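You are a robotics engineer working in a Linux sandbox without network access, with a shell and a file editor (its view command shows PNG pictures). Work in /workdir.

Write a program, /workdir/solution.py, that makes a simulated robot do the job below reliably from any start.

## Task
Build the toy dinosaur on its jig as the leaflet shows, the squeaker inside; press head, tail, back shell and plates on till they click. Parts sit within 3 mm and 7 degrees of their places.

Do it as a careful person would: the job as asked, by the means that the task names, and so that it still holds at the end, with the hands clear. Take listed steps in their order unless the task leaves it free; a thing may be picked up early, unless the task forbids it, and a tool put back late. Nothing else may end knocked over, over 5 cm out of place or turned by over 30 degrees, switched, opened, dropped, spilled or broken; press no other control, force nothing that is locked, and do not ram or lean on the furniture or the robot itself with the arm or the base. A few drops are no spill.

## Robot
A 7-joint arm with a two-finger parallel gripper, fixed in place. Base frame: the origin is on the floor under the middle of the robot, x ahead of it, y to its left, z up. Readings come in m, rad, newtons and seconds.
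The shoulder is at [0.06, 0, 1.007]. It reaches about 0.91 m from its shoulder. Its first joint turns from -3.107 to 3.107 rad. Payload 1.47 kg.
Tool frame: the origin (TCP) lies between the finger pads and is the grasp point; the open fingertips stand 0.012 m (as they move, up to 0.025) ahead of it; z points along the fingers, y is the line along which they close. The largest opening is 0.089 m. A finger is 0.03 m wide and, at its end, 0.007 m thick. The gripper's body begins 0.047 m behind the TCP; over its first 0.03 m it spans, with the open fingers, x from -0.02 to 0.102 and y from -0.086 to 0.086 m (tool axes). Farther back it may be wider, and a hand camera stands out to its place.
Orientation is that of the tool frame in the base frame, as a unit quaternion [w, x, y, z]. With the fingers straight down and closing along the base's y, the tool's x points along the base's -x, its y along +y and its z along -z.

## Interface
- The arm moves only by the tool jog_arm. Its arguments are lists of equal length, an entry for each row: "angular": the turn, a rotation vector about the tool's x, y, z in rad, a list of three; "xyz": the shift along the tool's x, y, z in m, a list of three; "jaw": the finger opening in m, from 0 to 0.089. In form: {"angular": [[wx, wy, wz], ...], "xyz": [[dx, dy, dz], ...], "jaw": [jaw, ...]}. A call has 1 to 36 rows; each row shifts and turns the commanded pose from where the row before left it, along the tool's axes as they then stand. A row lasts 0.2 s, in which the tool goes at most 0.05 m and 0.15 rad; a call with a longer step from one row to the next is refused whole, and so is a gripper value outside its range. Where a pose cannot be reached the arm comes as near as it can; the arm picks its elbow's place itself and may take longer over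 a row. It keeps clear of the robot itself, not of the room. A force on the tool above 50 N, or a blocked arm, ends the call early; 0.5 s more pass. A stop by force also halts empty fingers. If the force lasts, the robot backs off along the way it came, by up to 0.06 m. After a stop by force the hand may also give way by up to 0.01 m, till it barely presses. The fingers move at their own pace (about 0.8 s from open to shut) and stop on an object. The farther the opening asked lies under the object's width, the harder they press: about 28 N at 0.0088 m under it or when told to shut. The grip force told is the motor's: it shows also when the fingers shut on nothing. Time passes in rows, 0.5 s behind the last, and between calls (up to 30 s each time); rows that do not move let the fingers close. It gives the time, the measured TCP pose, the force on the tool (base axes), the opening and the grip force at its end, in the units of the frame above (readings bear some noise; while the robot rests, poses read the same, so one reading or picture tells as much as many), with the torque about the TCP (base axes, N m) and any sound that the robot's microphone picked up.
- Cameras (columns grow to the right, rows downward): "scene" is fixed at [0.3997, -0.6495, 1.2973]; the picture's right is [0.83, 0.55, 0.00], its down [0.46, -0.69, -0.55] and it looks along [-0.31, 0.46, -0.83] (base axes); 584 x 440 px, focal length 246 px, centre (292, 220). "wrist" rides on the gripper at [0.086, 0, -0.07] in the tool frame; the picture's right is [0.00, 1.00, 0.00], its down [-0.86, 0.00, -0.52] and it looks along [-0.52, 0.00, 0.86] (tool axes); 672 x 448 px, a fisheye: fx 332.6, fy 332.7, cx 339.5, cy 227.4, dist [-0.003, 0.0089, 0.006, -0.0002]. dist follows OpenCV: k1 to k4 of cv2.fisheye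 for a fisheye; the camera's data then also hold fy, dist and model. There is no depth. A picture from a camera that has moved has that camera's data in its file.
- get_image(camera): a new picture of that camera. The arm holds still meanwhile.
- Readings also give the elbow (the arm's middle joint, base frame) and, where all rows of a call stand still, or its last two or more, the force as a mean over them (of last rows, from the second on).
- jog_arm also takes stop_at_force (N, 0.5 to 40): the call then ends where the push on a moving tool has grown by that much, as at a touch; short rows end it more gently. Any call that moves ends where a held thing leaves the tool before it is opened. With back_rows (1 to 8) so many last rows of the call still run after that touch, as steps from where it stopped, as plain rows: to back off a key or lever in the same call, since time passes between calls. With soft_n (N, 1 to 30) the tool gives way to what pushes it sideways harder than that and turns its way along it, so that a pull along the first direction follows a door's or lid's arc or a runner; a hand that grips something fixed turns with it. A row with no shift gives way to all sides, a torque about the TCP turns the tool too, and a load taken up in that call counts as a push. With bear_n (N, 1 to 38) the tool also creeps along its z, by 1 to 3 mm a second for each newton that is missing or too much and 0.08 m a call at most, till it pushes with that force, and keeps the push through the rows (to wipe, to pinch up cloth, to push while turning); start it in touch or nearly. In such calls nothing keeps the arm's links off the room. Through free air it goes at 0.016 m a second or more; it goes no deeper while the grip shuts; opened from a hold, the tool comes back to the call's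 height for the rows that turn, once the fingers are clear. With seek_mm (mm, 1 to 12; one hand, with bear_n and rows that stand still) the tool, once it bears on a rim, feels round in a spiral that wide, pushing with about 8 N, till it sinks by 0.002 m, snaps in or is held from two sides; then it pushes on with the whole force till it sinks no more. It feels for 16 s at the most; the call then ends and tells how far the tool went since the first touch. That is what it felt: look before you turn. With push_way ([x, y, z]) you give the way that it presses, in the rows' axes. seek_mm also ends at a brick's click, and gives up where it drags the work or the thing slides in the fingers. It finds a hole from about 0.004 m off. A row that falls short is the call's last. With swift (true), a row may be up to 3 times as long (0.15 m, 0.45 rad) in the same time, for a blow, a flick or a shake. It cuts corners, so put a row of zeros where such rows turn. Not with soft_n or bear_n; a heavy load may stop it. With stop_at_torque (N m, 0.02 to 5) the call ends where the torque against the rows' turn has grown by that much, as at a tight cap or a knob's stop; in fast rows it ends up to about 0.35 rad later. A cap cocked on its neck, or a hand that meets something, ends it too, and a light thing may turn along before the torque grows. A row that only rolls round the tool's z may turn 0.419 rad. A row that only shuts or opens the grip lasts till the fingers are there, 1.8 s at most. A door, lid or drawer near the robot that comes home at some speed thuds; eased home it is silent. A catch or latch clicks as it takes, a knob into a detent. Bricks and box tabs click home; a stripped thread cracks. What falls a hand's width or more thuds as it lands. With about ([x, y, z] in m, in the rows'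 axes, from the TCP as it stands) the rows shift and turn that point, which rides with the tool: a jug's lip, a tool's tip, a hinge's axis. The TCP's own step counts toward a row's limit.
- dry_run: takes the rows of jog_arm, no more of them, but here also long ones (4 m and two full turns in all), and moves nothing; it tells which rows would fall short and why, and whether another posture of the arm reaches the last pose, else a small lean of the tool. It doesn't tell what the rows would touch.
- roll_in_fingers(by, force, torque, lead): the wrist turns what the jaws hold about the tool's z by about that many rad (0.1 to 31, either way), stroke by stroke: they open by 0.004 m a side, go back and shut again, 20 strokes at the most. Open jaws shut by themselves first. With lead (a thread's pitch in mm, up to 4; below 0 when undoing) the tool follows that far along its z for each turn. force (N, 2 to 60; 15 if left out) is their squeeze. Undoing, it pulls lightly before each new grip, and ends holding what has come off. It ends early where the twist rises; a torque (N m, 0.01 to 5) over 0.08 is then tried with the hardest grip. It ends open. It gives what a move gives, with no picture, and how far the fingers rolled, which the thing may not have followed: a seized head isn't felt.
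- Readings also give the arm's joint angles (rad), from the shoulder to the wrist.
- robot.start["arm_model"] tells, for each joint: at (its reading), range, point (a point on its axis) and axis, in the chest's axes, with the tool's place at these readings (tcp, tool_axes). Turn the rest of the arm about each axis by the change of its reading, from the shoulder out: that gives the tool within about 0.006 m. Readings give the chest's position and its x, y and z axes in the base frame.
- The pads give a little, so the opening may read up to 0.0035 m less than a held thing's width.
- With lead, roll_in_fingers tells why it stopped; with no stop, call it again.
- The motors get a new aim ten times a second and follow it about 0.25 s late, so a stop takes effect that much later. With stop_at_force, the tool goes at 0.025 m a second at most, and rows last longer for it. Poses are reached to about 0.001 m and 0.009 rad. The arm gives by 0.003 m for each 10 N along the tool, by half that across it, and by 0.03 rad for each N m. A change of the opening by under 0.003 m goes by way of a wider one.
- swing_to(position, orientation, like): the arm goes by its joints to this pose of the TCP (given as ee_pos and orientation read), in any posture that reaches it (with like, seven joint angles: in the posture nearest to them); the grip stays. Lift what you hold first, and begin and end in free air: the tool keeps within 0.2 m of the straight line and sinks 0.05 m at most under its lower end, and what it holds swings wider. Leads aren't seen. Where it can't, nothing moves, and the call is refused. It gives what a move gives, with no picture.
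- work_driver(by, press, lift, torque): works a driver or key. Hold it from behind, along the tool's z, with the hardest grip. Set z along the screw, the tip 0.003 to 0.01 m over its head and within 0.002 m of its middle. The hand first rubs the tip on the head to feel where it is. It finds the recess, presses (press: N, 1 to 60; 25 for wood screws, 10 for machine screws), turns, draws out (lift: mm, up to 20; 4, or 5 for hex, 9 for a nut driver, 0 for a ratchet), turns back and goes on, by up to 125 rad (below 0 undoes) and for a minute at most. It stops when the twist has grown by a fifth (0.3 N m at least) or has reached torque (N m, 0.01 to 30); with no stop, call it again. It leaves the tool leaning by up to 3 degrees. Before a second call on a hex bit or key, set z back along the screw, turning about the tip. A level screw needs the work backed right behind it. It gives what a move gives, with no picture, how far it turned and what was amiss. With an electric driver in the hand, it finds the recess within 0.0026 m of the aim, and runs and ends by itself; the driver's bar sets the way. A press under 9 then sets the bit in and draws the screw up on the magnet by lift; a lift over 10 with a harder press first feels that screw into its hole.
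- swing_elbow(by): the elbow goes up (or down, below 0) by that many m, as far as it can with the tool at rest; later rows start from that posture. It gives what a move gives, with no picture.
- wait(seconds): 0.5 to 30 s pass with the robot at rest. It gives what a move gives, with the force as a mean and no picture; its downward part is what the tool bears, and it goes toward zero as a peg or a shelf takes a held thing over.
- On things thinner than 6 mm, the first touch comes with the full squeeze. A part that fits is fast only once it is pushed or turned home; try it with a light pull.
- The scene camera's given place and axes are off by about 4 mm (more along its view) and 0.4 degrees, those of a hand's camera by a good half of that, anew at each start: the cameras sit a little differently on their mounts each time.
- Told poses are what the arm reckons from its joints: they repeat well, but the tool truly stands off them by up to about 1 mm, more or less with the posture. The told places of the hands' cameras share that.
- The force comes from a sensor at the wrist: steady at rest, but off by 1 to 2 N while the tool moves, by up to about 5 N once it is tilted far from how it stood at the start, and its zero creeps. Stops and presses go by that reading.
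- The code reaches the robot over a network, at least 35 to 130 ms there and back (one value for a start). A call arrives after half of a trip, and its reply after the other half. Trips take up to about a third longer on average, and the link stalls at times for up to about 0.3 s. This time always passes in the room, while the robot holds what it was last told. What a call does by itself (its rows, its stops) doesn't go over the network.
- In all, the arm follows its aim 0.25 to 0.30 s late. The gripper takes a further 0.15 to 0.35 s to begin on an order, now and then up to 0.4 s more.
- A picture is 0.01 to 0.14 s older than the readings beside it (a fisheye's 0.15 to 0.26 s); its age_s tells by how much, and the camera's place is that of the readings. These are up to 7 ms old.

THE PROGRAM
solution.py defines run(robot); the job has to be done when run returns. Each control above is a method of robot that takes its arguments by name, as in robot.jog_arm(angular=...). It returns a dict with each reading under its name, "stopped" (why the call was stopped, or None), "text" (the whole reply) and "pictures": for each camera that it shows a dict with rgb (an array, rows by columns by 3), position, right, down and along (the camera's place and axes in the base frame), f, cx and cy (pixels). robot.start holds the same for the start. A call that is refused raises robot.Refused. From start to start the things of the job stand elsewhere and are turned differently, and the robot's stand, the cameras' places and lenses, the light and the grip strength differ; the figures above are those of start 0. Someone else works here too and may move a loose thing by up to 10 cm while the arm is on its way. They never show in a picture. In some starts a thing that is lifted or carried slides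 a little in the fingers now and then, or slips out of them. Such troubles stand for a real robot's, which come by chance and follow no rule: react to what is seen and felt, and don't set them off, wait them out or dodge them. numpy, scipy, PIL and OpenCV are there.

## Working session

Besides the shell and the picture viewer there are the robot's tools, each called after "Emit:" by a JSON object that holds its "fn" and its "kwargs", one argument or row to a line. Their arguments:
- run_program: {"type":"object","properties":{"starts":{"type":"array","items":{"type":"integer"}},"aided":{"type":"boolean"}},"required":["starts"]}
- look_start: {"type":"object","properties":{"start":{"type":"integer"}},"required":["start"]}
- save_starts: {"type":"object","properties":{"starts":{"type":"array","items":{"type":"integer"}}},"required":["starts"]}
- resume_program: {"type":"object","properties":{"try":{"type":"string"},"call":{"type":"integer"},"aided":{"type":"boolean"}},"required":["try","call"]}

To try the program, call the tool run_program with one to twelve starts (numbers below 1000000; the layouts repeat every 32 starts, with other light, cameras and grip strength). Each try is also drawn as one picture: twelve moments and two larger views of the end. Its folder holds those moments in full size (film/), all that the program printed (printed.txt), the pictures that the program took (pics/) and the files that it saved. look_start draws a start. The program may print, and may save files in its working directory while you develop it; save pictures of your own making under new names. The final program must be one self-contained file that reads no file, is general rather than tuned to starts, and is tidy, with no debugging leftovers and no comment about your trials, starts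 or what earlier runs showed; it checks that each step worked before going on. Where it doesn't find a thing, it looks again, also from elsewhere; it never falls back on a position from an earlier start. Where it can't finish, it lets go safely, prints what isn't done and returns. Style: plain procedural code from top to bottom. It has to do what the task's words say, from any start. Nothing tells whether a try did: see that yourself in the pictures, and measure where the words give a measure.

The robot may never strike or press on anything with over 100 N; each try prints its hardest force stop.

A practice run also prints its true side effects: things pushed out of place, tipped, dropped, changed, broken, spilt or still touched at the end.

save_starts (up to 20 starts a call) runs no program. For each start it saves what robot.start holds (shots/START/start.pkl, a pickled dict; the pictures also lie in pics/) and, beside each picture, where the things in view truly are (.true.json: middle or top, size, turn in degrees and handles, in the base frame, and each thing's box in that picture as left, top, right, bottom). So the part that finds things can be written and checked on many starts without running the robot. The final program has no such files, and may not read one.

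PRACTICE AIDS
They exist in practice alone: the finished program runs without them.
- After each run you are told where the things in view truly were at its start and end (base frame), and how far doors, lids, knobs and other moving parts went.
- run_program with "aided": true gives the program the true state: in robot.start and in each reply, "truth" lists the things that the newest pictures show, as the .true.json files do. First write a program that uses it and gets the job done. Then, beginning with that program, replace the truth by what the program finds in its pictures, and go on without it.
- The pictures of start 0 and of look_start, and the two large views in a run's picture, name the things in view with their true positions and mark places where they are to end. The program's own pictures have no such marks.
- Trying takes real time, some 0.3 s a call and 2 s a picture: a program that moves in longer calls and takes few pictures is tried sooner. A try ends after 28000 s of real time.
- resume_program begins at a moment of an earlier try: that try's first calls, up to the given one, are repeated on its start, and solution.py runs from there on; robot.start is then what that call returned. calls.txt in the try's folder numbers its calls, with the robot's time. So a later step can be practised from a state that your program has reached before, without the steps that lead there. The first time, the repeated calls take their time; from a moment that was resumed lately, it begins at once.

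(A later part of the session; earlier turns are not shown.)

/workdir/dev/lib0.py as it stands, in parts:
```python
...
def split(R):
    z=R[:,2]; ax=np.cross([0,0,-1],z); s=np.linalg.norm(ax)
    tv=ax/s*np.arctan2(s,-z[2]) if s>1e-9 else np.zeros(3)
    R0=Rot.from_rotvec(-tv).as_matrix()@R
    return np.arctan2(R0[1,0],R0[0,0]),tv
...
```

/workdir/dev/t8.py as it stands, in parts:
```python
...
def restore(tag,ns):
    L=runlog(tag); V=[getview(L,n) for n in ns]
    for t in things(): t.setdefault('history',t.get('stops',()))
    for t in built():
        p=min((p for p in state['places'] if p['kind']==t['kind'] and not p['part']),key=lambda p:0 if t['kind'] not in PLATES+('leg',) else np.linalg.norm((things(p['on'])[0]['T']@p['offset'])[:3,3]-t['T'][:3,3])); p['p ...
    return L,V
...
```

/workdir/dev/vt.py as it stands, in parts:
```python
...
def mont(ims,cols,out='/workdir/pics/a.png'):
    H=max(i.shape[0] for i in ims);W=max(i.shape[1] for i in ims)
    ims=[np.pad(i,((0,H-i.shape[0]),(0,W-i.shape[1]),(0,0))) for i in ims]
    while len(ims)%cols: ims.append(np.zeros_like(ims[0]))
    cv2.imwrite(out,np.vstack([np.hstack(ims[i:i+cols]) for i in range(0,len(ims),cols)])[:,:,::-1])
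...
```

View /workdir/runs/038_start428/film.png

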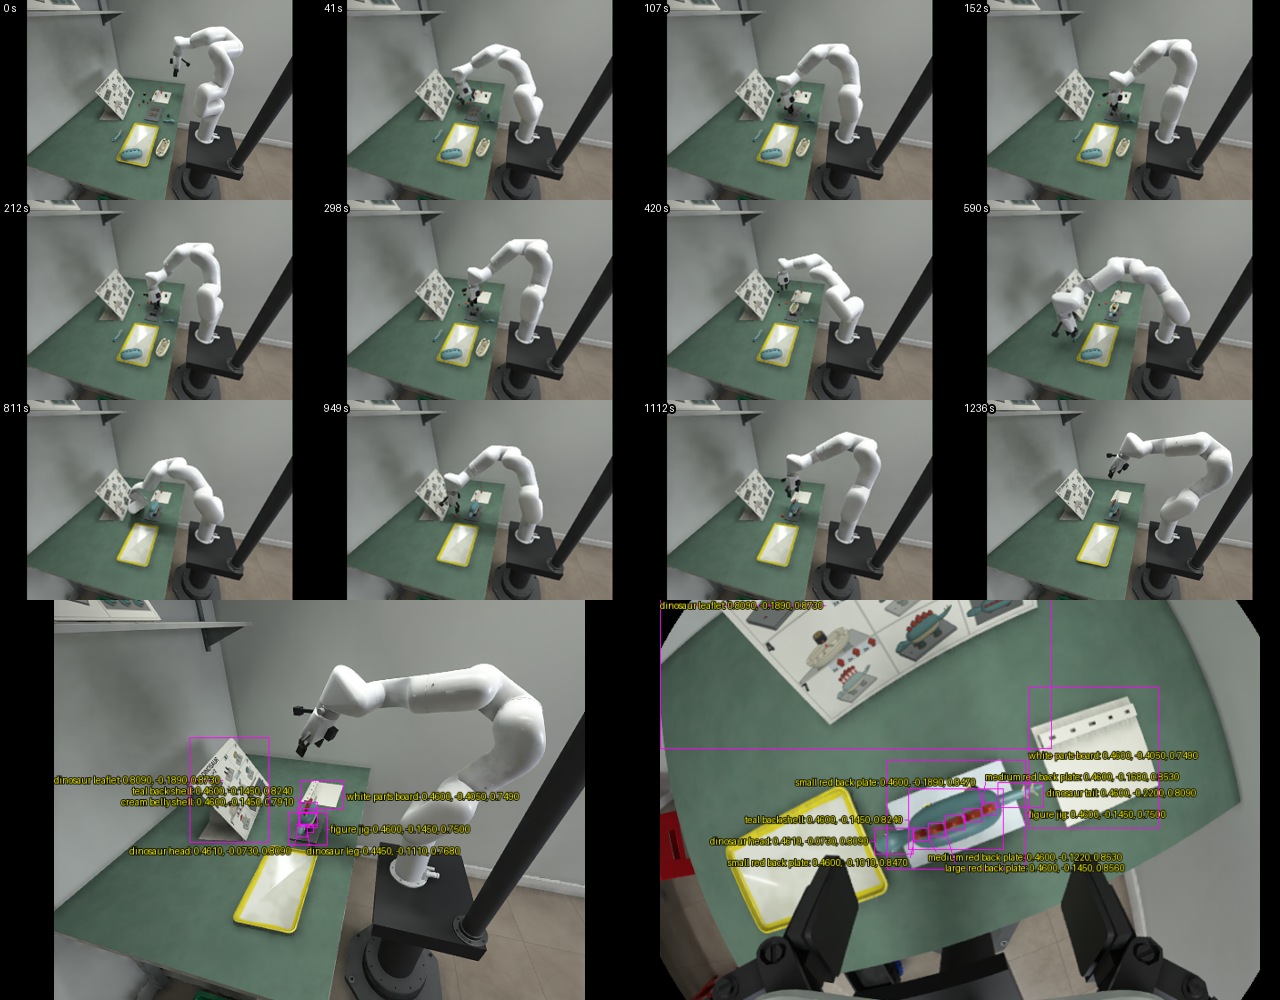

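```bash
cd /workdir && awk '{t=$1+0} t>=590 && t<=930' runs/038_start435/trace.txt | grep -v " aim " | cut -c1-170; echo; awk '{t=$1+0} t>=630 && t<=680' runs/038_start435/trace.txt | grep " aim " | cut -c1-170; echo ======; awk '{t=$1+0} t>=735 && t<=900' runs/038_start436/trace.txt | cut -c1-170
```

```text
604s c418 v81 HEARD snap
604s c418 v81 set_in ok short 1.2 F[0.1, -0.5, 0.7] 3N:14.0
615s c428 v83 sits small plate home [-0.1 -0.3  0.1] -1.3 cs0.96
624s c434 v85 inspect medium [ 539.8 -528.7  758. ] r0.07 -> medium plate [ 540.2 -528.3  758.1] q0.81 L0 h92 views 2
624s c434 v85 plan_step medium plate c0.8(p0.1 q0.4) y0 s-6 d7 t15/15 m7
634s c441 v86 come_down floor 0.0 miss [-0.5 -0.2  0.8]
638s c444 v86 pick_up True gap 10.1/10.0
719s c526 v98 set_in FAILED short 16.5 F[0.3, 0.2, 0.5] 3N:2.6 5N:0.1 3N:2.4 5N:0.1 3N:2.6 5N:0.1 3N:1.8 5N:0.0 3N:1.6 5N:0.5 3N:1.1 5N:0.1 3N:1.4 5N:0.0 3N:0.1 5N:0.0 3N
719s c526 v98 deliver FAILED gap 10.1
736s c539 v100 give_up set down
746s c547 v102 inspect medium [ 642.1 -173.8  758. ] r0.07 -> medium plate [ 640.3 -172.4  758. ] q0.78 L0 h161 views 2
753s c553 v104 sits back home [-0.1  0.4  0.3] -0.1 cs0.91
753s c553 v104 sits small plate home [0.  0.3 0.8] -2.4 cs0.94
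753s c553 v104 plan_step medium plate c0.8(p0.1 q0.3) y0 s-6 d7 t15/15 m7
769s c563 v105 pick_up True gap 10.1/10.0
849s c646 v117 set_in FAILED short 16.2 F[0.5, 0.1, 0.2] 3N:1.9 5N:0.0 3N:2.4 5N:0.1 3N:0.5 5N:-0.1 3N:0.8 5N:0.0 3N:0.7 5N:0.2 3N:0.2 5N:0.1 3N:0.1 5N:0.0 3N:0.3 5N:0.1 
849s c646 v117 deliver FAILED gap 10.1
864s c658 v119 give_up set down
873s c665 v121 inspect medium [602.5 -72.5 758.1] r0.07 -> medium plate [599.3 -72.2 758. ] q0.81 L0 h-1 views 2
880s c671 v123 sits back home [-0.3 -0.   0.5] 0.1 cs0.88
880s c671 v123 sits small plate home [-0.3  0.3  0.5] -0.6 cs0.98
880s c671 v123 plan_step medium plate c0.7(p0.0 q0.3) y0 s6 d7 t0/0 m7
891s c678 v124 come_down floor 0.0 miss [0.3 0.3 0.3]
894s c681 v124 pick_up True gap 10.1/10.0
908s c692 v126 HEARD snap
908s c692 v126 set_in ok short 0.4 F[0.2, -0.3, 0.9] 3N:5.9 5N:8.6
919s c702 v128 sits medium plate home [-0.4  0.2  0.2] -2.3 cs0.95
927s c708 v130 inspect large [ 522.7 -357.4  772.5] r0.07 -> large plate [ 519.3 -356.1  767.7] q0.81 L0 h91 views 2
927s c708 v130 plan_step large plate c1.1(p0.1 q0.2) y0 s6 d6 t0/0 m7

644s c448 v87 aim hand q0.54 [ 0.7  0.6 -0.4] [0.1 1.4 0.2] goal [-0.3 -0.2 -0.1]
648s c452 v88 aim hand q0.60 [ 1.2  0.1 -1.2] [ 0.3  2.7 -1.4] goal [-0.4 -0.6  0.2]
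655s c459 v89 aim hand q0.64 [ 0.6  0.2 -0.4] [-0.2  1.4  0. ] goal [-0.  -0.4  0.1]
662s c466 v90 aim hand q0.61 [ 0.6  0.1 -0.1] [-0.4 -0.2  0.6] goal [ 0.1 -0.4  0.1]
669s c473 v91 aim hand q0.61 [ 0.2  0.1 -0.4] [-0.4  0.1 -0.1] goal [ 0.2 -0.4  0.1]
676s c480 v92 aim hand q0.57 [ 0.   0.3 -0.2] [-0.2 -0.2  0.5] goal [ 0.1 -0.4  0.1]
======
743s c524 v103 has_stayed True [0.7 0.1 1.9]
747s c527 v103 come_down floor 0.0 miss [0.2 0.4 0.9]
750s c530 v103 pick_up True gap 9.9/10.0
754s c534 v104 aim hand q0.50 [-0.9 -0.2  0.7] [ -0.5 -11.   -0. ] goal [ 0.3  0.  -0.3]
760s c538 v105 aim hand q0.62 [-0.5 -0.1  0.5] [ 0.6 -0.2 -0.5] goal [0.4 0.5 0. ]
765s c542 v105 set_in ok short 6.0 F[-0.3, 0.8, 1.0] 3N:9.2 5N:0.0 8N:-0.1
776s c550 v105 HEARD pop
776s c551 v105 press large plate False 3N:8.6 6N:1.2
784s c558 v107 sits large plate away [-0.6  0.3  0. ] -0.1 cs-1.00
790s c564 v109 sits large plate away [-0.6  0.3  0. ] -0.1 cs-1.00
796s c570 v111 inspect large [526.5 -98.8 857.3] r0.16 -> large plate [527.2 -94.2 862.3] q0.80 L29 h77 views 2
815s c576 v113 inspect large [527.2 -94.2 862.3] r0.07 -> large plate [527.2 -94.4 862.8] q0.79 L30 h77 views 2
815s c576 v113 plan_step large plate STAGE-slot c5.7(p0.6 q0.1) y0 s-10 d9 t30/0 m7
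835s c583 v114 come_down floor 0.0 miss [-0.5  0.4  0.5]
838s c586 v114 pick_up True gap 9.9/10.0
842s c589 v115 aim hand q0.51 [ 0.2 -0.5  0.4] [ 0.1 -1.  -0.5] goal [-1.8  0.5  0.5]
846s c593 v116 aim hand q0.54 [ 0.1 -0.1  7.9] [ 0.7 -0.4  1.3] goal [-1.9  0.6  0.7]
855s c600 v117 aim hand q0.60 [-0.2  0.  -0.6] [ 0.3 -1.7  0.2] goal [-2.2  0.1  0.7]
859s c602 v117 set_in ok short -7.1 F[0.6, 0.0, 0.2] 3N:13.5 5N:9.4! 3N:22.4
869s c612 v119 inspect large [ 520.3 -356.2  770.4] r0.07 -> large plate [ 519.6 -355.6  769.5] q0.75 L0 h91 views 2
881s c618 v121 sits back home [ 1.4 -0.4  0.4] -0.2 cs0.88
881s c618 v121 sits small plate home [-0.3 -0.2  0.4] 0.9 cs0.91
881s c618 v121 sits medium plate home [-0.8  0.2  0.6] 0.2 cs0.95
888s c622 v121 HEARD snap
889s c623 v121 press medium plate True 3N:11.1
889s c623 v121 plan_step large plate c0.6(p0.2 q0.1) y0 s-6 d9 t0/0 m7
898s c631 v122 come_down floor 0.0 miss [ 0.7 -0.2 -0.2]
```

```bash
cd /workdir && awk '{t=$1+0} t>=780 && t<=1090' runs/038_start428/trace.txt | cut -c1-170; echo =====; awk '{t=$1+0} t>=385 && t<=470' runs/038_start436/trace.txt | cut -c1-170
```

```text
788s c536 v108 inspect medium [ 617.5 -227.5  744.9] r0.07 -> medium plate [ 617.9 -228.   744.9] q0.82 L90 h-145 views 2
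788s c536 v108 plan_step medium plate STAGE-slot c20.6(p10.6 q1.2) y2.5 s-12 d2 t60/30 m7
812s c546 v109 come_down floor 0.0 miss [-0.7  0.4 -0. ]
817s c550 v109 pick_up True gap 18.5/19.2
819s c551 v109 STOPPED the held thing left the tool; the commanded pose is now the measured one
819s c551 v109 travel FAILED miss 208.9 goal [ 539.9 -332.1  837.1] j [-0.5  1.   0.   0.9 -0.2  1.7 -0.5] at [-0.3  0.6  0.   1.6 -1.   1.1  1.4]
820s c552 v109 give_up LOST medium plate
838s c565 v113 inspect medium [ 577.2 -309.7  755. ] r0.16 -> medium plate [ 569.3 -204.8  744.9] q0.83 L90 h24 views 2
850s c571 v115 inspect medium [ 569.3 -204.8  744.9] r0.07 -> medium plate [ 570.5 -204.5  744.9] q0.82 L90 h23 views 2
858s c577 v117 sits back home [0.  0.4 0.6] -0.0 cs0.96
858s c577 v117 sits small plate home [ 0.1 -0.1  0.4] -1.0 cs0.98
858s c577 v117 plan_step medium plate STAGE-lying c18.9(p0.8 q0.3) y2.5 s0 d2 t0/0 m7
879s c584 v118 come_down floor 0.0 miss [ 0.1  0.9 -0. ]
884s c588 v118 pick_up True gap 19.1/19.2
888s c591 v119 aim hand q0.63 [ 0.8  0.4 -0.4] [-0.2 -0.1 -0.5] goal [0. 0. 0.]
906s c604 v121 inspect medium [ 617.5 -212.5  744.9] r0.07 -> medium plate [ 617.4 -212.9  744.9] q0.81 L90 h-111 views 2
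906s c604 v121 plan_step medium plate STAGE-asitis c23.8(p0.8 q0.2) y2.5 s0 d2 t0/0 m7
929s c611 v122 come_down floor 0.0 miss [ 0.9 -0.3  0.7]
934s c615 v122 pick_up True gap 19.1/19.2
937s c618 v123 aim hand q0.62 [-0.3 -0.2 -0.9] [ 1.3  0.7 -0.7] goal [0. 0. 0.]
954s c631 v125 inspect medium [602.5 -72.5 744.9] r0.07 -> medium plate [601.8 -73.1 744.9] q0.82 L90 h-37 views 2
954s c631 v125 plan_step medium plate STAGE-slot c20.0(p10.1 q1.1) y2.5 s-12 d2 t60/30 m7
971s c637 v126 has_stayed True [-0.2 -0.3 -1. ]
978s c641 v126 come_down floor -0.1 miss [-0.7 -0.1 -0.5]
982s c645 v126 pick_up True gap 18.5/19.2
984s c646 v126 STOPPED the held thing left the tool; the commanded pose is now the measured one
984s c646 v126 travel FAILED miss 445.2 goal [ 539.9 -332.1  837.1] j [-0.5  1.   0.   0.9 -0.2  1.7 -0.5] at [-0.5  0.6  0.   1.7  1.   1.4 -2.4]
984s c647 v126 give_up LOST medium plate
1002s c660 v130 inspect medium [599.3 -72.5 755. ] r0.16 -> medium plate [538.8 -84.5 748.8] q0.81 L76 h-4 views 2
1010s c666 v132 inspect medium [ 473.7 -461.6  763.8] r0.07 -> medium plate [ 473.3 -461.6  763.8] q0.80 L0 h38 views 2
1022s c672 v134 sits back home [-0.2  0.6  0.4] -0.0 cs0.97
1022s c672 v134 sits small plate home [-0.4 -0.   0.4] -1.5 cs0.96
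1022s c672 v134 plan_step medium plate c0.6(p0.0 q0.3) y0 s-6 d7 t0/0 m7
1038s c682 v135 pick_up True gap 10.1/10.0
1042s c686 v136 aim hand q0.64 [ 0.  -0.5 -0.5] [-0.  -0.1 -0.7] goal [-0.2  0.3  0.1]
1046s c690 v137 aim hand q0.73 [ 0.   0.  -0.4] [-0.4 -0.1 -0.4] goal [-0.1 -0.1  0.2]
1050s c692 v137 HEARD snap
1050s c692 v137 set_in ok short 0.8 F[0.0, -0.7, 0.2] 3N:14.0
1061s c702 v139 sits medium plate home [-0.3  0.1  0.8] -1.3 cs0.94
1069s c708 v141 inspect large [ 517.  -405.8  768.2] r0.07 -> large plate [ 516.8 -406.5  767.7] q0.82 L0 h91 views 2
1069s c708 v141 plan_step large plate c1.1(p0.0 q0.2) y0 s6 d6 t0/0 m7
1079s c712 v142 has_stayed True [ 0.4 -0.2  1. ]
1084s c715 v142 come_down floor 0.0 miss [ 0.2 -0.7  1.1]
1087s c718 v142 pick_up True gap 10.1/10.0
=====
390s c267 v55 sits squeaker home [ 0.2 -0.   0.1] 0.0 cs0.98
397s c273 v57 inspect head [323.2 -44.7 754.8] r0.07 -> head [323.7 -45.1 754.8] q0.83 L0 h5 views 2
397s c273 v57 plan_step head c3.3(p0.3 q1.5) y0 s8 d3 t30/30 m7
413s c280 v58 come_down floor 0.0 miss [-0.4 -0.2 -0. ]
416s c283 v58 pick_up True gap 17.9/18.3
420s c287 v59 locate FAILED belly
420s c287 v59 aim hand q0.48 [-1.6 -0.1 -0.6] [-0.4  0.2 -0.5] goal None
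420s c287 v59 deliver FAILED gap 17.9
426s c292 v61 aim hand q0.57 [ 0.5 -0.2  0.3] [ 0.1 -0.1 -0.2] goal [0. 0. 0.]
436s c298 v61 give_up set down
444s c305 v63 inspect head [ 312.5 -407.5  754.9] r0.07 -> head [ 313.8 -407.8  755. ] q0.85 L0 h-60 views 2
451s c311 v65 sits belly home [-0.3  0.7  0. ] 0.2 cs0.81
451s c311 v65 sits squeaker home [ 0.  -0.3  0.1] 0.0 cs0.97
451s c311 v65 plan_step head c1.6(p0.0 q1.3) y0 s6 d5 t0/0 m7
466s c318 v66 come_down floor 0.0 miss [ 0.4 -0.2 -0.4]
469s c321 v66 pick_up True gap 17.9/18.3
```

```bash
cd /workdir && cat dev/vt.py | head -60; sed -n 1,400p src/b_shapes.py | grep -n -A22 "def plate\|def hand_boxes" | head -90
```

```text
import numpy as np, cv2, pickle, glob, sys, time
from scipy.spatial.transform import Rotation
from scipy import ndimage
from scipy.optimize import least_squares
np.set_printoptions(precision=4,suppress=True,linewidth=200)
for f in sorted(glob.glob('/workdir/src/*.py')): exec(compile(open(f).read(),f,'exec'))
state.update(mount_fix=np.eye(4),mat=None,calibrated=False)
SH=build_shapes()
def loadview(f):
    r=pickle.load(open(f,'rb')); return make_view(r['pictures']['wrist'],pose(*r['pose']) if 'pose' in r else np.eye(4),r.get('gap',0.089))
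def overlay(view,items,z=4,pad=12,box=None,match=None):
    lines=[contour(s,T,view,[o for o in items if o[1] is not T],spacing=2.0) for s,T in items]
    uv=np.vstack([l['uv'] for l in lines])
    if box is None:
        c=(uv.min(0)+uv.max(0))/2; h=(uv.max(0)-uv.min(0))/2+pad
    else: c=(uv.min(0)+uv.max(0))/2 if len(uv) else np.array([336,224]); h=np.array(box)/2
    lo=np.round(c-h); W,H=(2*h*z).astype(int)
    M=np.float32([[z,0,-lo[0]*z],[0,z,-lo[1]*z]])
    im=cv2.warpAffine(view['rgb'],M,(W,H),flags=cv2.INTER_CUBIC)
    for l in lines:
        for p,o in zip((l['uv']-lo)*z,l['outline']): cv2.circle(im,(int(round(p[0])),int(round(p[1]))),1,(255,255,0) if o else (255,0,255),-1)
    return im[::-1,::-1]
def mont(ims,cols,out='/workdir/pics/a.png'):
    H=max(i.shape[0] for i in ims);W=max(i.shape[1] for i in ims)
    ims=[np.pad(i,((0,H-i.shape[0]),(0,W-i.shape[1]),(0,0))) for i in ims]
    while len(ims)%cols: ims.append(np.zeros_like(ims[0]))
    cv2.imwrite(out,np.vstack([np.hstack(ims[i:i+cols]) for i in range(0,len(ims),cols)])[:,:,::-1])
KIND={'figure jig':'jig','cream belly shell':'belly','dinosaur leg':'leg','black squeaker':'squeaker','dinosaur head':'head','dinosaur tail':'tail','teal back shell':'back','small red back plate':'small plate','medium red back plate':'medium plate','large red back plate':'large plate','white parts board':'board','tray of dinosaur shells':'tray','dinosaur leaflet':'leaflet'}
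class FakeRobot: pass
def loadlog(f,tags=None):
    L=pickle.load(open(f,'rb')); r=FakeRobot(); r.start=L['start']
    global build_shapes
    keep=build_shapes; build_shapes=lambda: SH
    set_up(r); build_shapes=keep
    if state.get('mat') is None: state['mat']=mat_colour(L['start']['pictures']['wrist']['rgb'])
    views=[]
    for v in L['views']:
        if tags is None or v['tag'] in tags:
            w=make_view(v['picture'],v['tool'],v['gap']); w['tag']=v['tag']; views.append(w)
    return L,views
def over(s): return loadlog(glob.glob(f'/workdir/runs/01[678]_start{s}/log.pkl')[0])
def compare(L,verbose=False,found=None):
    out=[]; P=[t for t in (found or things()) if t['kind'] not in FOOTPRINTS]; used=set()
    for t in L['truth']:
        k=KIND[t['name']]
        if k in FOOTPRINTS: continue
        d=[np.linalg.norm(middle_of(p)-t['centre']) for p in P]; i=int(np.argmin(d)) if d else -1
        if i<0 or d[i]>0.02: out.append(f"MISS {k} {t['centre']} tilt{t['tilt']}"); continue
        used.add(i); p=P[i]; tl=np.degrees(lean(p['T']))
        dy=np.degrees(wrap(heading(p['T'])-np.radians(t['yaw']+(180 if k in('belly','head') else 0))))
        if k in TWO_WAY or k=='belly': dy=(dy+90)%180-90
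        if k in ROUND or t['tilt']>30: dy=0
        if verbose or p['kind']!=k or d[i]>0.008 or abs(tl-t['tilt'])>25 or p['quality']<0.55 or (abs(dy)>15 and k not in PLATES):
            out.append(f"{k}->{p['kind'] if p['kind']!=k else ''} q{p['quality']:.2f} {d[i]*1000:.0f}mm tilt{t['tilt']}/{tl:.0f} dy{dy:.0f}")
    out+=[f"EXTRA {p['kind']} {middle_of(p).round(3)} q{p['quality']:.2f}" for i,p in enumerate(P) if i not in used]
    return out
_LOGS={}
def runlog(tag):
    f=glob.glob(f'/workdir/runs/{tag}/log.pkl')[-1] if '_' in str(tag) else sorted(glob.glob(f'/workdir/runs/*_start{tag}/log.pkl'))[-1]
    L=pickle.load(open(f,'rb')); r=FakeRobot(); r.start=L['start']
157:def plate_shape(tab, foot, width, height):
158-    blade = height - 10
159-    levels = ((tab - 1.4, 1.1, 0), (tab, 2.5, 1.5), (tab, 2.5, 10.1), (foot, 4.9, 10.1), (width, 4.9, 10 + 0.4 * blade),
160-              (0.74 * width, 4.35, 10 + 0.66 * blade), (0.85, 1.3, height))
161-    return make_shape("red", [loft([oblong(*level) for level in levels])], crease=0.5, spacing=1.5)
162-
163-
164-def build_shapes():
165-    leg = ((11, 0), (11.95, 1.5), (11.9, 8), (11.2, 14), (10.85, 20), (11.05, 28), (5.7, 28), (4.1, 26.3), (4.1, 14))
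166-    squeaker = turned([(12.1, 0), (13.05, 1), (13.05, 23.9), (12, 25)], n=28)
167-    rim = [oval(a, b, z, n=56, power=14) for a, b, z in ((148, 88, 0), (155, 95, 14), (149, 89, 14), (141, 81, 4))]
168-    slots = [oblong(a, 2.95, 18.05, x, RAIL_Y) for _, x, a in RAIL_SLOTS]
169-    sheet = loft([oblong(211, 1.5, 0), oblong(211, 1.5, 262, 0, 151)])
170-    strut = loft([oblong(211, 90, 0, 0, 103), oblong(211, 1, 250, 0, 150)])
171-    return {
172-        "jig": jig_shape(), "belly": belly_shape(), "back": back_shape(), "head": head_shape(), "tail": tail_shape(),
173-        "leg": make_shape("teal", [turned(leg, n=28)], crease=0.6),
174-        "squeaker": make_shape("black", [squeaker], [oval(9.55, 9.55, 25.15), oval(2.3, 2.3, 25.15, n=12)], crease=1.3),
175-        "small plate": plate_shape(4, 4.7, 7.9, 29), "medium plate": plate_shape(5, 6, 9.6, 36),
176-        "large plate": plate_shape(6, 6.9, 11.1, 43),
177-        "tray": make_shape("yellow", [loft(rim)], crease=3, spacing=4),
178-        "board": make_shape(None, [block(100, 85, 0, 6), block(95.2, 11.1, 6.1, 18, 0, RAIL_Y)], slots, spacing=4),
179-        "leaflet": make_shape(None, [sheet], blinds=[strut], spacing=12),
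```

```bash
cd /workdir && grep -n -A28 "def hand_boxes" src/*.py | cut -d- -f3- | head -50; cat > dev/t19.py <<'EOF'
exec(open('/workdir/dev/t8.py').read().split("if __name__")[0])
ims=[]
L,V=restore('038_start435',[87,90,108,125])
for v in V:
    im=v['rgb'][::-1,::-1][60:260,200:460]
    ims.append(cv2.resize(np.ascontiguousarray(im),None,fx=2.4,fy=2.4,interpolation=cv2.INTER_CUBIC))
mont(ims,2)
EOF
OMP_NUM_THREADS=1 python3 dev/t19.py
```

```text
src/d_arm.py:10:def hand_boxes(gap, grow=0.0):
    """Boxes (lowest and highest corner, tool frame) round the half of the hand with y above 0."""
    y, z = gap / 2 / MM, tip_reach(gap) / MM
    boxes = np.array([
        [(-15, y, z - 40), (15, y + 7, z)],
        [(-11, y + 7, z - 42), (11, y + 14, z - 7)],
        [(-15, y + 2, z - 56), (15, y + 19, z - 38)],
        [(-11, y + 12, z - 70), (11, y + 35, z - 47)],
        [(-15, min(y + 2, y / 2 + 8), -60), (15, max(y + 14, 26), z - 50)],
        [(-20, -1, -77), (20, 52, -47)],
        [(-52, -1, -105), (31, 54, -77)],
        [(-59, -1, -150), (39, 54, -105)],
        [(-14, 40, -100), (14, y + 42, z - 55)],
        [(70, -1, -102), (114, 18, -60)],
        [(30, -1, -140), (100, 8, -85)],
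        [(-71, -1, -300), (47, 58, -150)]]) * MM
    return boxes + grow * np.array([[-1], [1]])


def arm_at(joints):
    """The tool's pose, the elbow and the wrist for these joint angles."""
    model = state["arm"]
    T, places = pose(state["chest"]), []
    for angle, point, axis in zip(joints - model["at"], model["point"], model["axis"]):
        places.append(carry(T, point))
        R = turn(unit(axis) * angle)
        T = T @ pose(point - R @ point, R)
    return T @ pose(model["tcp"], model["tool_axes"].T), places[3], places[5]
```

View /workdir/pics/a.png

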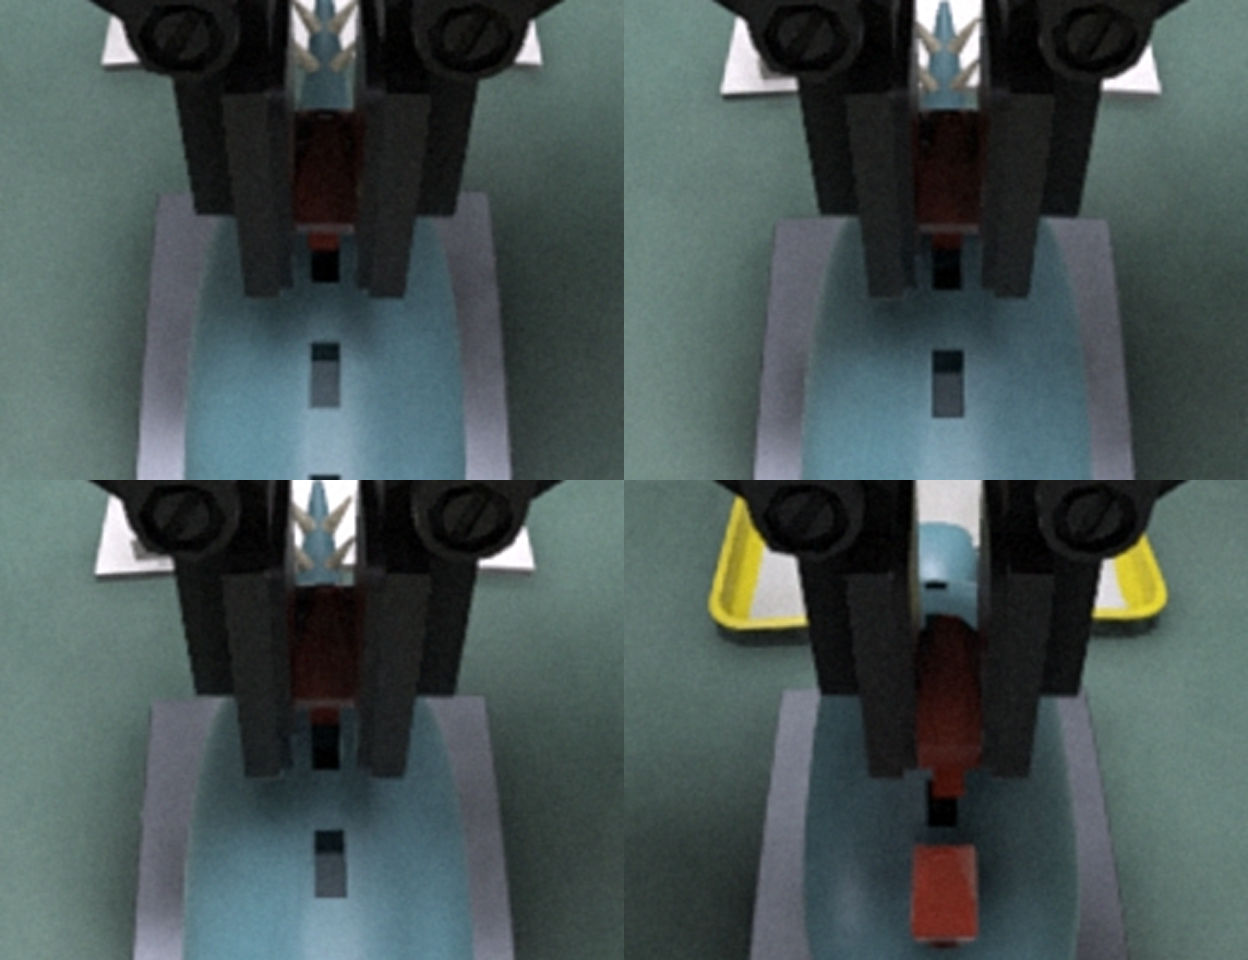

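```bash
cd /workdir && awk '{t=$1+0} t>=638 && t<=850' runs/038_start435/trace.txt | grep -E " aim |set_in" | cut -c1-260; echo; echo "set_in outcomes in natural runs:"; for k in 024 026 029 030 034 037 038; do cat runs/${k}_*/trace.txt; done | grep "set_in" | awk '{n=gsub(/3N:/,"3N:"); print $5, (n>4?5:n)}' | sort | uniq -c
```

```text
644s c448 v87 aim hand q0.54 [ 0.7  0.6 -0.4] [0.1 1.4 0.2] goal [-0.3 -0.2 -0.1]
648s c452 v88 aim hand q0.60 [ 1.2  0.1 -1.2] [ 0.3  2.7 -1.4] goal [-0.4 -0.6  0.2]
655s c459 v89 aim hand q0.64 [ 0.6  0.2 -0.4] [-0.2  1.4  0. ] goal [-0.  -0.4  0.1]
662s c466 v90 aim hand q0.61 [ 0.6  0.1 -0.1] [-0.4 -0.2  0.6] goal [ 0.1 -0.4  0.1]
669s c473 v91 aim hand q0.61 [ 0.2  0.1 -0.4] [-0.4  0.1 -0.1] goal [ 0.2 -0.4  0.1]
676s c480 v92 aim hand q0.57 [ 0.   0.3 -0.2] [-0.2 -0.2  0.5] goal [ 0.1 -0.4  0.1]
682s c487 v93 aim hand q0.59 [ 0.3  0.1 -0.1] [-0.8  0.1  0.5] goal [-0.1 -0.3  0. ]
689s c494 v94 aim hand q0.65 [ 0.2 -0.1 -0.3] [-0.1 -0.4  0.9] goal [ 0.1 -0.6  0.1]
695s c501 v95 aim hand q0.63 [ 0.4  0.  -0.6] [-0.   0.   0.1] goal [ 0.1 -0.6  0.1]
702s c508 v96 aim hand q0.58 [ 0.   0.  -0.2] [ 0.3 -0.1 -0.1] goal [ 0.  -0.8  0.2]
708s c515 v97 aim hand q0.55 [ 0.1 -0.1  0.1] [ 0.2  0.2 -0.2] goal [ 0.2 -0.5  0.1]
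714s c522 v98 aim hand q0.52 [-0.2  0.   0.2] [ 0.2 -0.1 -0.3] goal [-0.2 -0.4  0.1]
719s c526 v98 set_in FAILED short 16.5 F[0.3, 0.2, 0.5] 3N:2.6 5N:0.1 3N:2.4 5N:0.1 3N:2.6 5N:0.1 3N:1.8 5N:0.0 3N:1.6 5N:0.5 3N:1.1 5N:0.1 3N:1.4 5N:0.0 3N:0.1 5N:0.0 3N:0.0 5N:0.1 3N:0.0 5N:0.1 3N:0.0 5N:0.1
726s c533 v100 aim hand q0.47 [-3.2 -0.2  3.2] [-0.2 -6.4 -1.6] goal [0. 0. 0.]
775s c568 v106 aim hand q0.58 [ 0.3  0.6 -1.1] [-0.4  1.2  1. ] goal [-0.1 -0.4  0.1]
779s c572 v107 aim hand q0.56 [ 1.1  0.1 -1. ] [-0.1  2.4 -1.5] goal [-0.3 -0.2  0.2]
786s c579 v108 aim hand q0.62 [ 0.7  0.2 -0.5] [ 0.7  1.5 -0.8] goal [ 0.  -0.4  0.2]
792s c586 v109 aim hand q0.62 [ 0.4  0.  -0.4] [0.1 0.6 0. ] goal [ 0.2 -0.4  0.2]
799s c593 v110 aim hand q0.60 [ 0.2  0.1 -0.3] [-0.7 -0.7 -0.5] goal [ 0.1 -0.2  0.2]
806s c600 v111 aim hand q0.59 [ 0.3  0.4 -0.2] [-0.7  0.1 -0.1] goal [ 0.1 -0.3  0.2]
812s c607 v112 aim hand q0.63 [ 0.  -0.1  0. ] [0.3 0.4 1.1] goal [ 0.1 -0.3  0.2]
818s c614 v113 aim hand q0.61 [ 0.1 -0.1 -0.2] [ 0.  -0.1 -0.7] goal [ 0.2 -0.5  0.2]
825s c621 v114 aim hand q0.65 [ 0.  -0.1 -0.1] [ 0.  -0.4 -0.5] goal [-0.  -0.3  0.2]
831s c628 v115 aim hand q0.63 [-0.  -0.2  0.3] [0.3 0.5 1.8] goal [-0.  -0.3  0.2]
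838s c635 v116 aim hand q0.64 [ 0.2 -0.  -0.2] [ 0.  -0.3 -1.2] goal [ 0.4 -0.2  0.2]
844s c642 v117 aim hand q0.65 [-0.1  0.1 -0.3] [ 0.4  0.  -0.6] goal [ 0.5 -0.3  0.2]
849s c646 v117 set_in FAILED short 16.2 F[0.5, 0.1, 0.2] 3N:1.9 5N:0.0 3N:2.4 5N:0.1 3N:0.5 5N:-0.1 3N:0.8 5N:0.0 3N:0.7 5N:0.2 3N:0.2 5N:0.1 3N:0.1 5N:0.0 3N:0.3 5N:0.1 3N:0.2 5N:0.1 3N:0.3 5N:0.1 3N:0.0 5N:0.0

set_in outcomes in natural runs:
      2 FAILED 0
      3 FAILED 5
    131 ok 0
    764 ok 1
     25 ok 2
      9 ok 3
      1 ok 5
```

Emit:
{"fn": "run_program", "kwargs": {
  "starts": [435],
  "aided": true
}}

```text
start 435: the program ran to its end; ended at 1229 s after 865 calls; force stops 0; side effects: none; picture: runs/039_start435/film.png
truly, at the start (base frame, m): figure jig middle [0.46, -0.095, 0.75], turned -90.0 degrees; cream belly shell middle [0.406, 0.188, 0.763], turned -90.0 degrees; dinosaur leg middle [0.498, -0.598, 0.754], turned -70.0 degrees; dinosaur leg middle [0.483, -0.502, 0.754], turned 145.0 degrees; dinosaur leg middle [0.641, -0.247, 0.754], turned -108.0 degrees; dinosaur leg middle [0.645, -0.508, 0.754], turned -91.0 degrees; black squeaker middle [0.575, -0.043, 0.752], turned -131.0 degrees; dinosaur head middle [0.342, -0.169, 0.755], turned 46.0 degrees; dinosaur tail middle [0.398, 0.29, 0.759], turned -174.0 degrees; teal back shell middle [0.501, 0.257, 0.765], turned -92.0 degrees; small red back plate middle [0.487, -0.238, 0.754], turned 135.0 degrees; medium red back plate middle [0.638, -0.172, 0.758], turned 161.0 degrees; large red back plate middle [0.518, -0.355, 0.769], turned -90.0 degrees; medium red back plate middle [0.538, -0.527, 0.758], turned -88.0 degrees; small red back plate middle [0.593, -0.5, 0.754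], turned -122.0 degrees; tray of dinosaur shells middle [0.46, 0.192, 0.747], turned -89.0 degrees
truly, at the end (base frame, m): figure jig middle [0.46, -0.095, 0.75], turned -90.0 degrees; cream belly shell middle [0.46, -0.096, 0.791], turned -90.0 degrees; dinosaur leg middle [0.441, -0.129, 0.768], turned -19.0 degrees; dinosaur head middle [0.459, -0.023, 0.809], turned -89.0 degrees; dinosaur tail middle [0.46, -0.171, 0.809], turned -90.0 degrees; teal back shell middle [0.46, -0.095, 0.824], turned 90.0 degrees; small red back plate middle [0.46, -0.051, 0.847], turned 89.0 degrees; medium red back plate middle [0.46, -0.072, 0.853], turned 90.0 degrees; large red back plate middle [0.46, -0.095, 0.856], turned -91.0 degrees; medium red back plate middle [0.46, -0.118, 0.853], turned 90.0 degrees; small red back plate middle [0.46, -0.139, 0.847], turned 89.0 degrees; dinosaur leaflet middle [0.776, -0.109, 0.873], turned -91.0 degrees; tray of dinosaur shells middle [0.46, 0.192, 0.747], turned -89.0 degrees
The small plate has slipped out of the fingers.
The dinosaur is built.
```

```bash
cd /workdir && awk '{t=$1+0} t>=600' runs/039_start435/trace.txt | grep -E " aim |set_in|plan_step|LOST|press|sits" | cut -c1-200 | head -70
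```

```text
612s c435 v88 sits back home [ 1.1 -0.1  0.6] 0.2 cs0.83
612s c435 v88 plan_step small plate c12.5(p5.4 q2.7) y0 s-10 d4 t14/90 m7
659s c454 v90 aim hand q0.63 [-2.3  0.5 -0.9] [  1.  -11.3  -0.6] truth [ 1.1  0.8 -2.3] L10 goal [-0.8 -0.3 -0.1]
664s c458 v91 aim hand q0.73 [-0.1  0.3 -0.7] [ 0.  -1.2 -0.2] truth [ 0.7  0.4 -3.2] L1 goal [-0.8 -0.5 -0.3]
668s c461 v91 set_in ok short -1.5 F[0.7, 1.7, 1.3] 3N:11.8 5N:5.1
684s c474 v93 sits small plate home [-1.   0.   0.1] 0.1 cs0.95
691s c480 v95 plan_step medium plate c0.9(p0.1 q0.4) y0 s-6 d7 t15/15 m7
713s c494 v97 aim hand q0.56 [ 0.4  0.8 -0.9] [0.1 1.3 1. ] truth [2.  1.4 0.2] L1 goal [-0.  -0.4 -0. ]
717s c498 v98 aim hand q0.56 [-0.1  0.3 -0.3] [-0.2  0.9  0.7] truth [1.9 0.7 0.4] L1 goal [ 0.2 -0.4  0.1]
724s c505 v99 aim hand q0.64 [-0.3 -0.1  0.8] [ 0.6 -0.2 -0.3] truth [ 2.   0.8 -0.3] L2 goal [-0.  -0.3  0.1]
731s c512 v100 aim hand q0.57 [-0.7 -0.1  2. ] [-0.1  5.5  0.1] truth [ 2.   0.5 -2. ] L2 goal [-0.  -0.3  0. ]
739s c519 v101 aim hand q0.60 [ 0.3  0.1 -0.8] [-0.1  0.2 -0.5] truth [ 2.   1.3 -1. ] L7 goal [ 0.2 -0.2  0.1]
746s c526 v102 aim hand q0.57 [ 0.6 -0.1 -0.6] [ 0.2 -0.1 -0.9] truth [ 1.5  0.6 -0.7] L7 goal [ 0.2 -0.2  0. ]
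753s c533 v103 aim hand q0.55 [-0.1  0.1  0.2] [-0.2 -0.5  0.1] truth [ 2.1  1.1 -1. ] L7 goal [-0.4 -0.2  0.1]
760s c540 v104 aim hand q0.61 [ 0.4 -0.1 -0.6] [-0.5 -0.   0.7] truth [ 1.6  0.9 -0.4] L7 goal [-0.4 -0.3  0. ]
766s c544 v104 set_in ok short 0.6 F[-0.1, 0.7, 1.7] 3N:4.0 5N:0.0 3N:4.9 5N:0.0 3N:7.3 5N:0.0 3N:6.3 5N:0.1 3N:5.1 5N:0.4 3N:6.0 5N:0.0 3N:5.9 5N:8.2 8N:0.0
778s c552 v104 press medium plate True 3N:11.2
786s c559 v106 sits medium plate home [-1.1 -0.5  0.8] -0.1 cs0.97
794s c565 v108 plan_step large plate c0.5(p0.2 q0.0) y0 s6 d9 t0/0 m7
816s c579 v110 aim hand q0.72 [-0.1 -0.7 -0.6] [-1.3 -0.5 -1. ] truth [ 1.4 -1.6  0.4] L2 goal [ 0.3  0.1 -0.1]
822s c583 v111 aim hand q0.67 [ 0.1 -0.   0. ] [-0.3  0.8  0.1] truth [ 1.5 -1.6  0.1] L1 goal None
826s c585 v111 set_in ok short 0.2 F[0.4, -0.5, 0.7] 3N:14.9
837s c595 v113 sits large plate home [-1.1 -0.2 -0.1] -1.2 cs0.97
844s c601 v115 plan_step medium plate c0.9(p0.1 q0.4) y0 s6 d7 t15/15 m7
863s c615 v117 aim hand q0.74 [-0.7 -0.5 -0.1] [ 0.9  0.5 -1.2] truth [ 1.5 -1.3  1.1] L0 goal [0.1 0.1 0.2]
868s c619 v118 aim hand q0.75 [-0.5 -0.3  0.2] [0.1 0.2 0.1] truth [ 1.4 -0.8  0.6] L0 goal [0.  0.3 0.3]
876s c626 v119 aim hand q0.65 [-0.3  0.   0.3] [ 0.2  0.3 -0.4] truth [ 1.7 -1.  -0.1] L1 goal [-0.7  2.2  2. ]
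881s c630 v119 set_in ok short 5.6 F[0.4, -2.3, 1.8] 3N:6.5 5N:0.5 3N:9.0 5N:0.3 8N:0.7
893s c638 v119 press medium plate True 3N:16.2
901s c645 v121 sits medium plate home [-1.1 -0.   0.4] -0.8 cs0.92
909s c651 v123 plan_step small plate c1.1(p0.0 q0.4) y0 s-8 d5 t0/0 m7
931s c667 v125 aim hand q0.50 [ 0.3 -0.4  9.8] [ 0.6  8.3 -0.4] truth [ 0.1  2.  -9.9] L2 goal [ 0.2 -1.1  0.1]
935s c671 v126 aim hand q0.48 [-0.1 -0.   0.6] [-0.5 -2.2 -0.3] truth [  0.7   0.4 -11. ] L9 goal [ 0.1 -1.2 -0. ]
941s c675 v126 set_in ok short 0.0 F[0.2, 0.0, 1.7] 3N:14.5 5N:0.0 8N:0.2
953s c683 v126 press small plate False 3N:20.7!
960s c690 v128 sits small plate away [-1.2 -0.1 -0. ] -0.3 cs-1.00
967s c696 v130 sits small plate away [-1.2 -0.1 -0. ] -0.3 cs-1.00
999s c724 v139 plan_step small plate STAGE-lying c18.7(p0.8 q0.2) y2.5 s0 d2 t0/0 m7
1025s c739 v141 aim hand q0.65 [0.  0.5 0.1] [-0.2 -1.   0.3] truth [ 1.5 -1.  -0.2] L90 goal [0. 0. 0.]
1044s c752 v143 plan_step small plate STAGE-asitis c23.8(p0.8 q0.2) y2.5 s0 d2 t0/0 m7
1073s c766 v145 aim hand q0.50 [ 0.3  1.5 -1. ] [-1.  -2.5 -2.2] truth [ 2.8 -0.3  0.7] L90 goal [0. 0. 0.]
1092s c779 v147 plan_step small plate STAGE-slot c16.1(p6.1 q1.2) y2.5 s-12 d2 t60/30 m7
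1153s c802 v149 aim hand q0.76 [-0.2  0.4  0.2] [-12.2  -0.3   5.4] truth [ 1.2 -0.6  0.1] L14 goal [-2.3  1.5 -0.4]
1158s c806 v150 aim hand q0.76 [-0.   0.3  0.5] [0.3 0.4 1. ] truth [ 2.1 -0.9  0.3] L1 goal [-2.   2.  -0.2]
1163s c810 v150 set_in ok short 4.9 F[1.2, -0.5, 0.9] 3N:9.9 5N:0.2 8N:0.2
1175s c820 v152 plan_step small plate c2.4(p0.7 q0.0) y0 s8 d2 t0/0 m7
1195s c834 v154 aim hand q0.73 [-0.6 -0.5 -0.9] [-0.9 -0.2 -0.9] truth [ 1.2 -0.7 -1.3] L2 goal [-0.2  0.1  0.1]
1200s c838 v155 aim hand q0.74 [-0.  -0.4 -0.3] [-0.2 -0.4 -0.4] truth [ 2.2 -0.3 -0.3] L1 goal [0.1 0.1 0.3]
1203s c840 v155 set_in ok short 0.5 F[0.6, -0.2, -1.1] 3N:13.9
1214s c850 v157 sits small plate home [-1.5 -0.1  0.7] -1.2 cs0.92
1220s c856 v159 sits back home [-0.   0.9  0.2] 0.3 cs0.80
1220s c856 v159 sits small plate home [ 0.4 -0.4  1.1] -0.3 cs0.98
1220s c856 v159 sits medium plate home [ 0.2 -0.4  0.7] 0.0 cs0.98
1220s c856 v159 sits large plate home [-0.2 -0.4  0.3] -1.5 cs0.98
1220s c856 v159 sits medium plate home [-0.1 -0.5  0.5] -1.0 cs0.93
1220s c856 v159 sits small plate near [-1.2 -0.5 -0.1] -2.5 cs0.91
1227s c862 v161 sits small plate home [-0.1 -0.3  0.9] -1.2 cs0.88
```

```bash
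cd /workdir && sed -n '/^def contour/,$p' src/c_vision.py
```

```text
def contour(shape, T, view, screens=(), spacing=2.5, most=450):
    """Points along the visible edges of a shape, with their pixels and outward normals in the picture."""
    eye = carry(inverse(T), camera_of(view)[:3, 3])
    ends = shape["points"][shape["edges"]]
    facing = np.einsum("ijk,ik->ij", shape["sides"], unit(eye - ends.mean(1)))
    outline = facing[:, 0] * facing[:, 1] < 0
    index = np.flatnonzero(outline | (shape["sharp"] & (facing.max(1) > 0.15)))
    uv = pixels(view, carry(T, ends[index]))
    course = np.concatenate([[0], np.cumsum(np.minimum(np.linalg.norm(uv[:, 1] - uv[:, 0], axis=1), 400))])
    marks = np.arange(spacing / 2, course[-1], max(spacing, course[-1] / most))
    slot = np.searchsorted(course, marks) - 1
    edge, share = index[slot], (marks - course[slot]) / (course[slot + 1] - course[slot])
    points = ends[edge, 0] + share[:, None] * (ends[edge, 1] - ends[edge, 0])
    along = unit(ends[edge, 1] - ends[edge, 0])
    out = unit(np.cross(along, points - eye))
    out *= np.where(np.einsum("ij,ij->i", out, shape["sides"][edge].sum(1)) < 0, -1, 1)[:, None]
    placed = carry(T, points)
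    uv = pixels(view, placed)
    normal = unit(pixels(view, carry(T, points + 1e-4 * along)) - uv)[:, ::-1] * [1, -1]
    aside = pixels(view, carry(T, points + 1e-4 * out)) - uv
    normal *= np.where(np.einsum("ij,ij->i", normal, aside) < 0, -1, 1)[:, None]
    size = np.array(view["rgb"].shape[1::-1])
    keep = np.all((uv > 6) & (uv < size - 7), 1) & (np.linalg.norm(uv - view["centre"], axis=1) < view["focal"][0])
    keep[keep] = ~behind_hand(view, placed[keep])
    keep[keep] = ~hidden(points[keep] + 0.1 * MM * out[keep], eye, shape["triangles"])
    for other, other_T in screens:
        into = inverse(other_T)
        from_eye, middle = carry(into @ T, eye), other["middle"]
        seen = carry(into, placed)
        near = keep & (np.linalg.norm(np.cross(unit(seen - from_eye), middle - from_eye), axis=1) < other["radius"])
        if near.any():
            keep[near] = ~hidden(seen[near], from_eye, other["triangles"], 0.3 * MM)
    return {"points": placed[keep], "uv": uv[keep], "normal": normal[keep], "outline": outline[edge[keep]],
            "colour": shape["colour"], "length": keep.sum() * max(spacing, course[-1] / most)}


def edge_scores(view, line, reach):
    """How well each step along each contour point's normal looks like the shape's edge."""
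    steps = np.arange(-reach - 3, reach + 3.01, 0.5)
    spots = line["uv"][:, None] + steps[:, None] * line["normal"][:, None]
    tangent = (line["normal"][:, ::-1] * [1, -1])[:, None]
    tones = sum(sample(view["tones"], spots + k * tangent) for k in (-1, 0, 1)) / 3
    slope = np.linalg.norm(tones[:, 2:] - tones[:, :-2], axis=2)[:, 5:-5]
    scaled = slope / (tones[:, 6:-6, 0] + 40)
    score = scaled ** 2 / (scaled ** 2 + 0.035 ** 2)
    if line["colour"] in ("teal", "red"):
        match = sample(view["maps"][line["colour"]], spots)
        inner, outer = (match[:, :-12] + match[:, 2:-10]) / 2, (match[:, 12:] + match[:, 10:-2]) / 2
        score = score * np.where(line["outline"][:, None], (0.3 + 0.7 * inner) * (1 - 0.5 * outer), 0.8)
    return steps[6:-6], slope, score


def match_edges(view, line, width):
    """For each contour point, how far along its normal the likeliest edge lies, and a weight."""
    steps, slope, score = edge_scores(view, line, np.ceil(2.2 * width + 1))
    peak = (slope[:, 1:-1] >= slope[:, :-2]) & (slope[:, 1:-1] > slope[:, 2:])
    liking = peak * score[:, 1:-1] * np.exp(-0.5 * (steps[1:-1] / width) ** 2)
    best, rows = liking.argmax(1) + 1, np.arange(len(slope))
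    a, b, c = slope[rows, best - 1], slope[rows, best], slope[rows, best + 1]
    offset = steps[best] + 0.25 * np.clip((c - a) / np.maximum(2 * b - a - c, 1e-6), -1, 1)
    return offset, score[rows, best] * (liking.max(1) > 0)


def pixel_rates(view, line, pivot):
    """How the contour points move along their normals for shifts along, and turns about, the pivot frame's axes."""
    by_place = np.column_stack([np.einsum("ij,ij->i", pixels(view, line["points"] + 1e-5 * axis) - line["uv"], line["normal"])
                                for axis in np.eye(3)]) / 1e-5
    by_turn = np.cross(line["points"] - pivot[:3, 3], by_place)
    return np.hstack([by_place @ pivot[:3, :3], by_turn @ pivot[:3, :3]])


def nudge(pivot, x):
    """The base-frame motion that shifts by x[:3] and turns by x[3:] in the pivot frame."""
    return pivot @ pose(x[:3], turn(x[3:6])) @ inverse(pivot)


def fit(group, views, spread, axes=np.eye(3), widths=(4, 2.5, 1.5, 1, 1), screens=(), with_mount=False):
    """Moves a rigid group of (shape, pose) onto the edges in the views.

    spread is the doubt in the given pose: three shifts and three turns along the axes. Each view may be off by a
    little on its own, most of all in depth; with_mount has the camera's mount corrected too. Returns the motion
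    and the share of the contour that lies on an edge.
    """
    pivot = pose(carry(group[0][1], group[0][0]["middle"]), axes)
    doubt = np.concatenate([spread, MOUNT_DOUBT if with_mount else np.full(6, 1e-9), np.tile(VIEW_DOUBT, len(views))])
    sights = [turn(shortest_turn(UP, unit(camera_of(view)[:3, 3] - pivot[:3, 3]))) for view in views]
    x, mount, quality = np.zeros(len(doubt)), state["mount_fix"], 0.0
    for width in widths:
        rates, offsets, weights, shares = [], [], [], []
        for k, view in enumerate(views):
            motion = shifted(nudge(pivot, x), sights[k] @ x[12 + 3 * k:15 + 3 * k])
            placed = [(shape, motion @ T) for shape, T in group]
            lines = [contour(shape, T, view, placed[:i] + placed[i + 1:] + list(screens)) for i, (shape, T) in enumerate(placed)]
            count = sum(len(line["uv"]) for line in lines)
            for line in (line for line in lines if len(line["uv"])):
                offset, weight = match_edges(view, line, width)
                rate = np.zeros((len(offset), len(x)))
                rate[:, :6] = pixel_rates(view, line, pose(carry(motion, pivot[:3, 3]), axes))
                rate[:, 12 + 3 * k:15 + 3 * k] = rate[:, :3] @ axes.T @ sights[k]
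                if with_mount:
                    rate[:, 6:12] = -pixel_rates(view, line, camera_of(view))
                rates.append(rate)
                offsets.append(offset)
                weights.append(weight)
                shares.append(np.full(len(offset), min(1, 40 / count)))
        if sum(map(len, offsets)) < 12:
            return np.eye(4), 0.0
        rate, offset, weight, share = (np.concatenate(v) for v in (rates, offsets, weights, shares))
        step, scaled = np.zeros(len(x)), rate * doubt
        for _ in range(5):
            rest = offset - rate @ step
            trust = weight * share / (1 + (rest / (0.45 * width)) ** 2) / (0.15 + 0.1 * width) ** 2
            step = doubt * np.linalg.solve(scaled.T @ (scaled * trust[:, None]) + np.eye(len(x)),
                                           scaled.T @ (trust * offset) - x / doubt)
        x += step
        quality = np.mean(ramp(weight, 0.1, 0.35) * np.exp(-0.5 * ((offset - rate @ step) / 0.7) ** 2))
        if with_mount:
            state["mount_fix"] = mount @ pose(x[6:9], turn(x[9:12]))
    return nudge(pivot, x), quality
```

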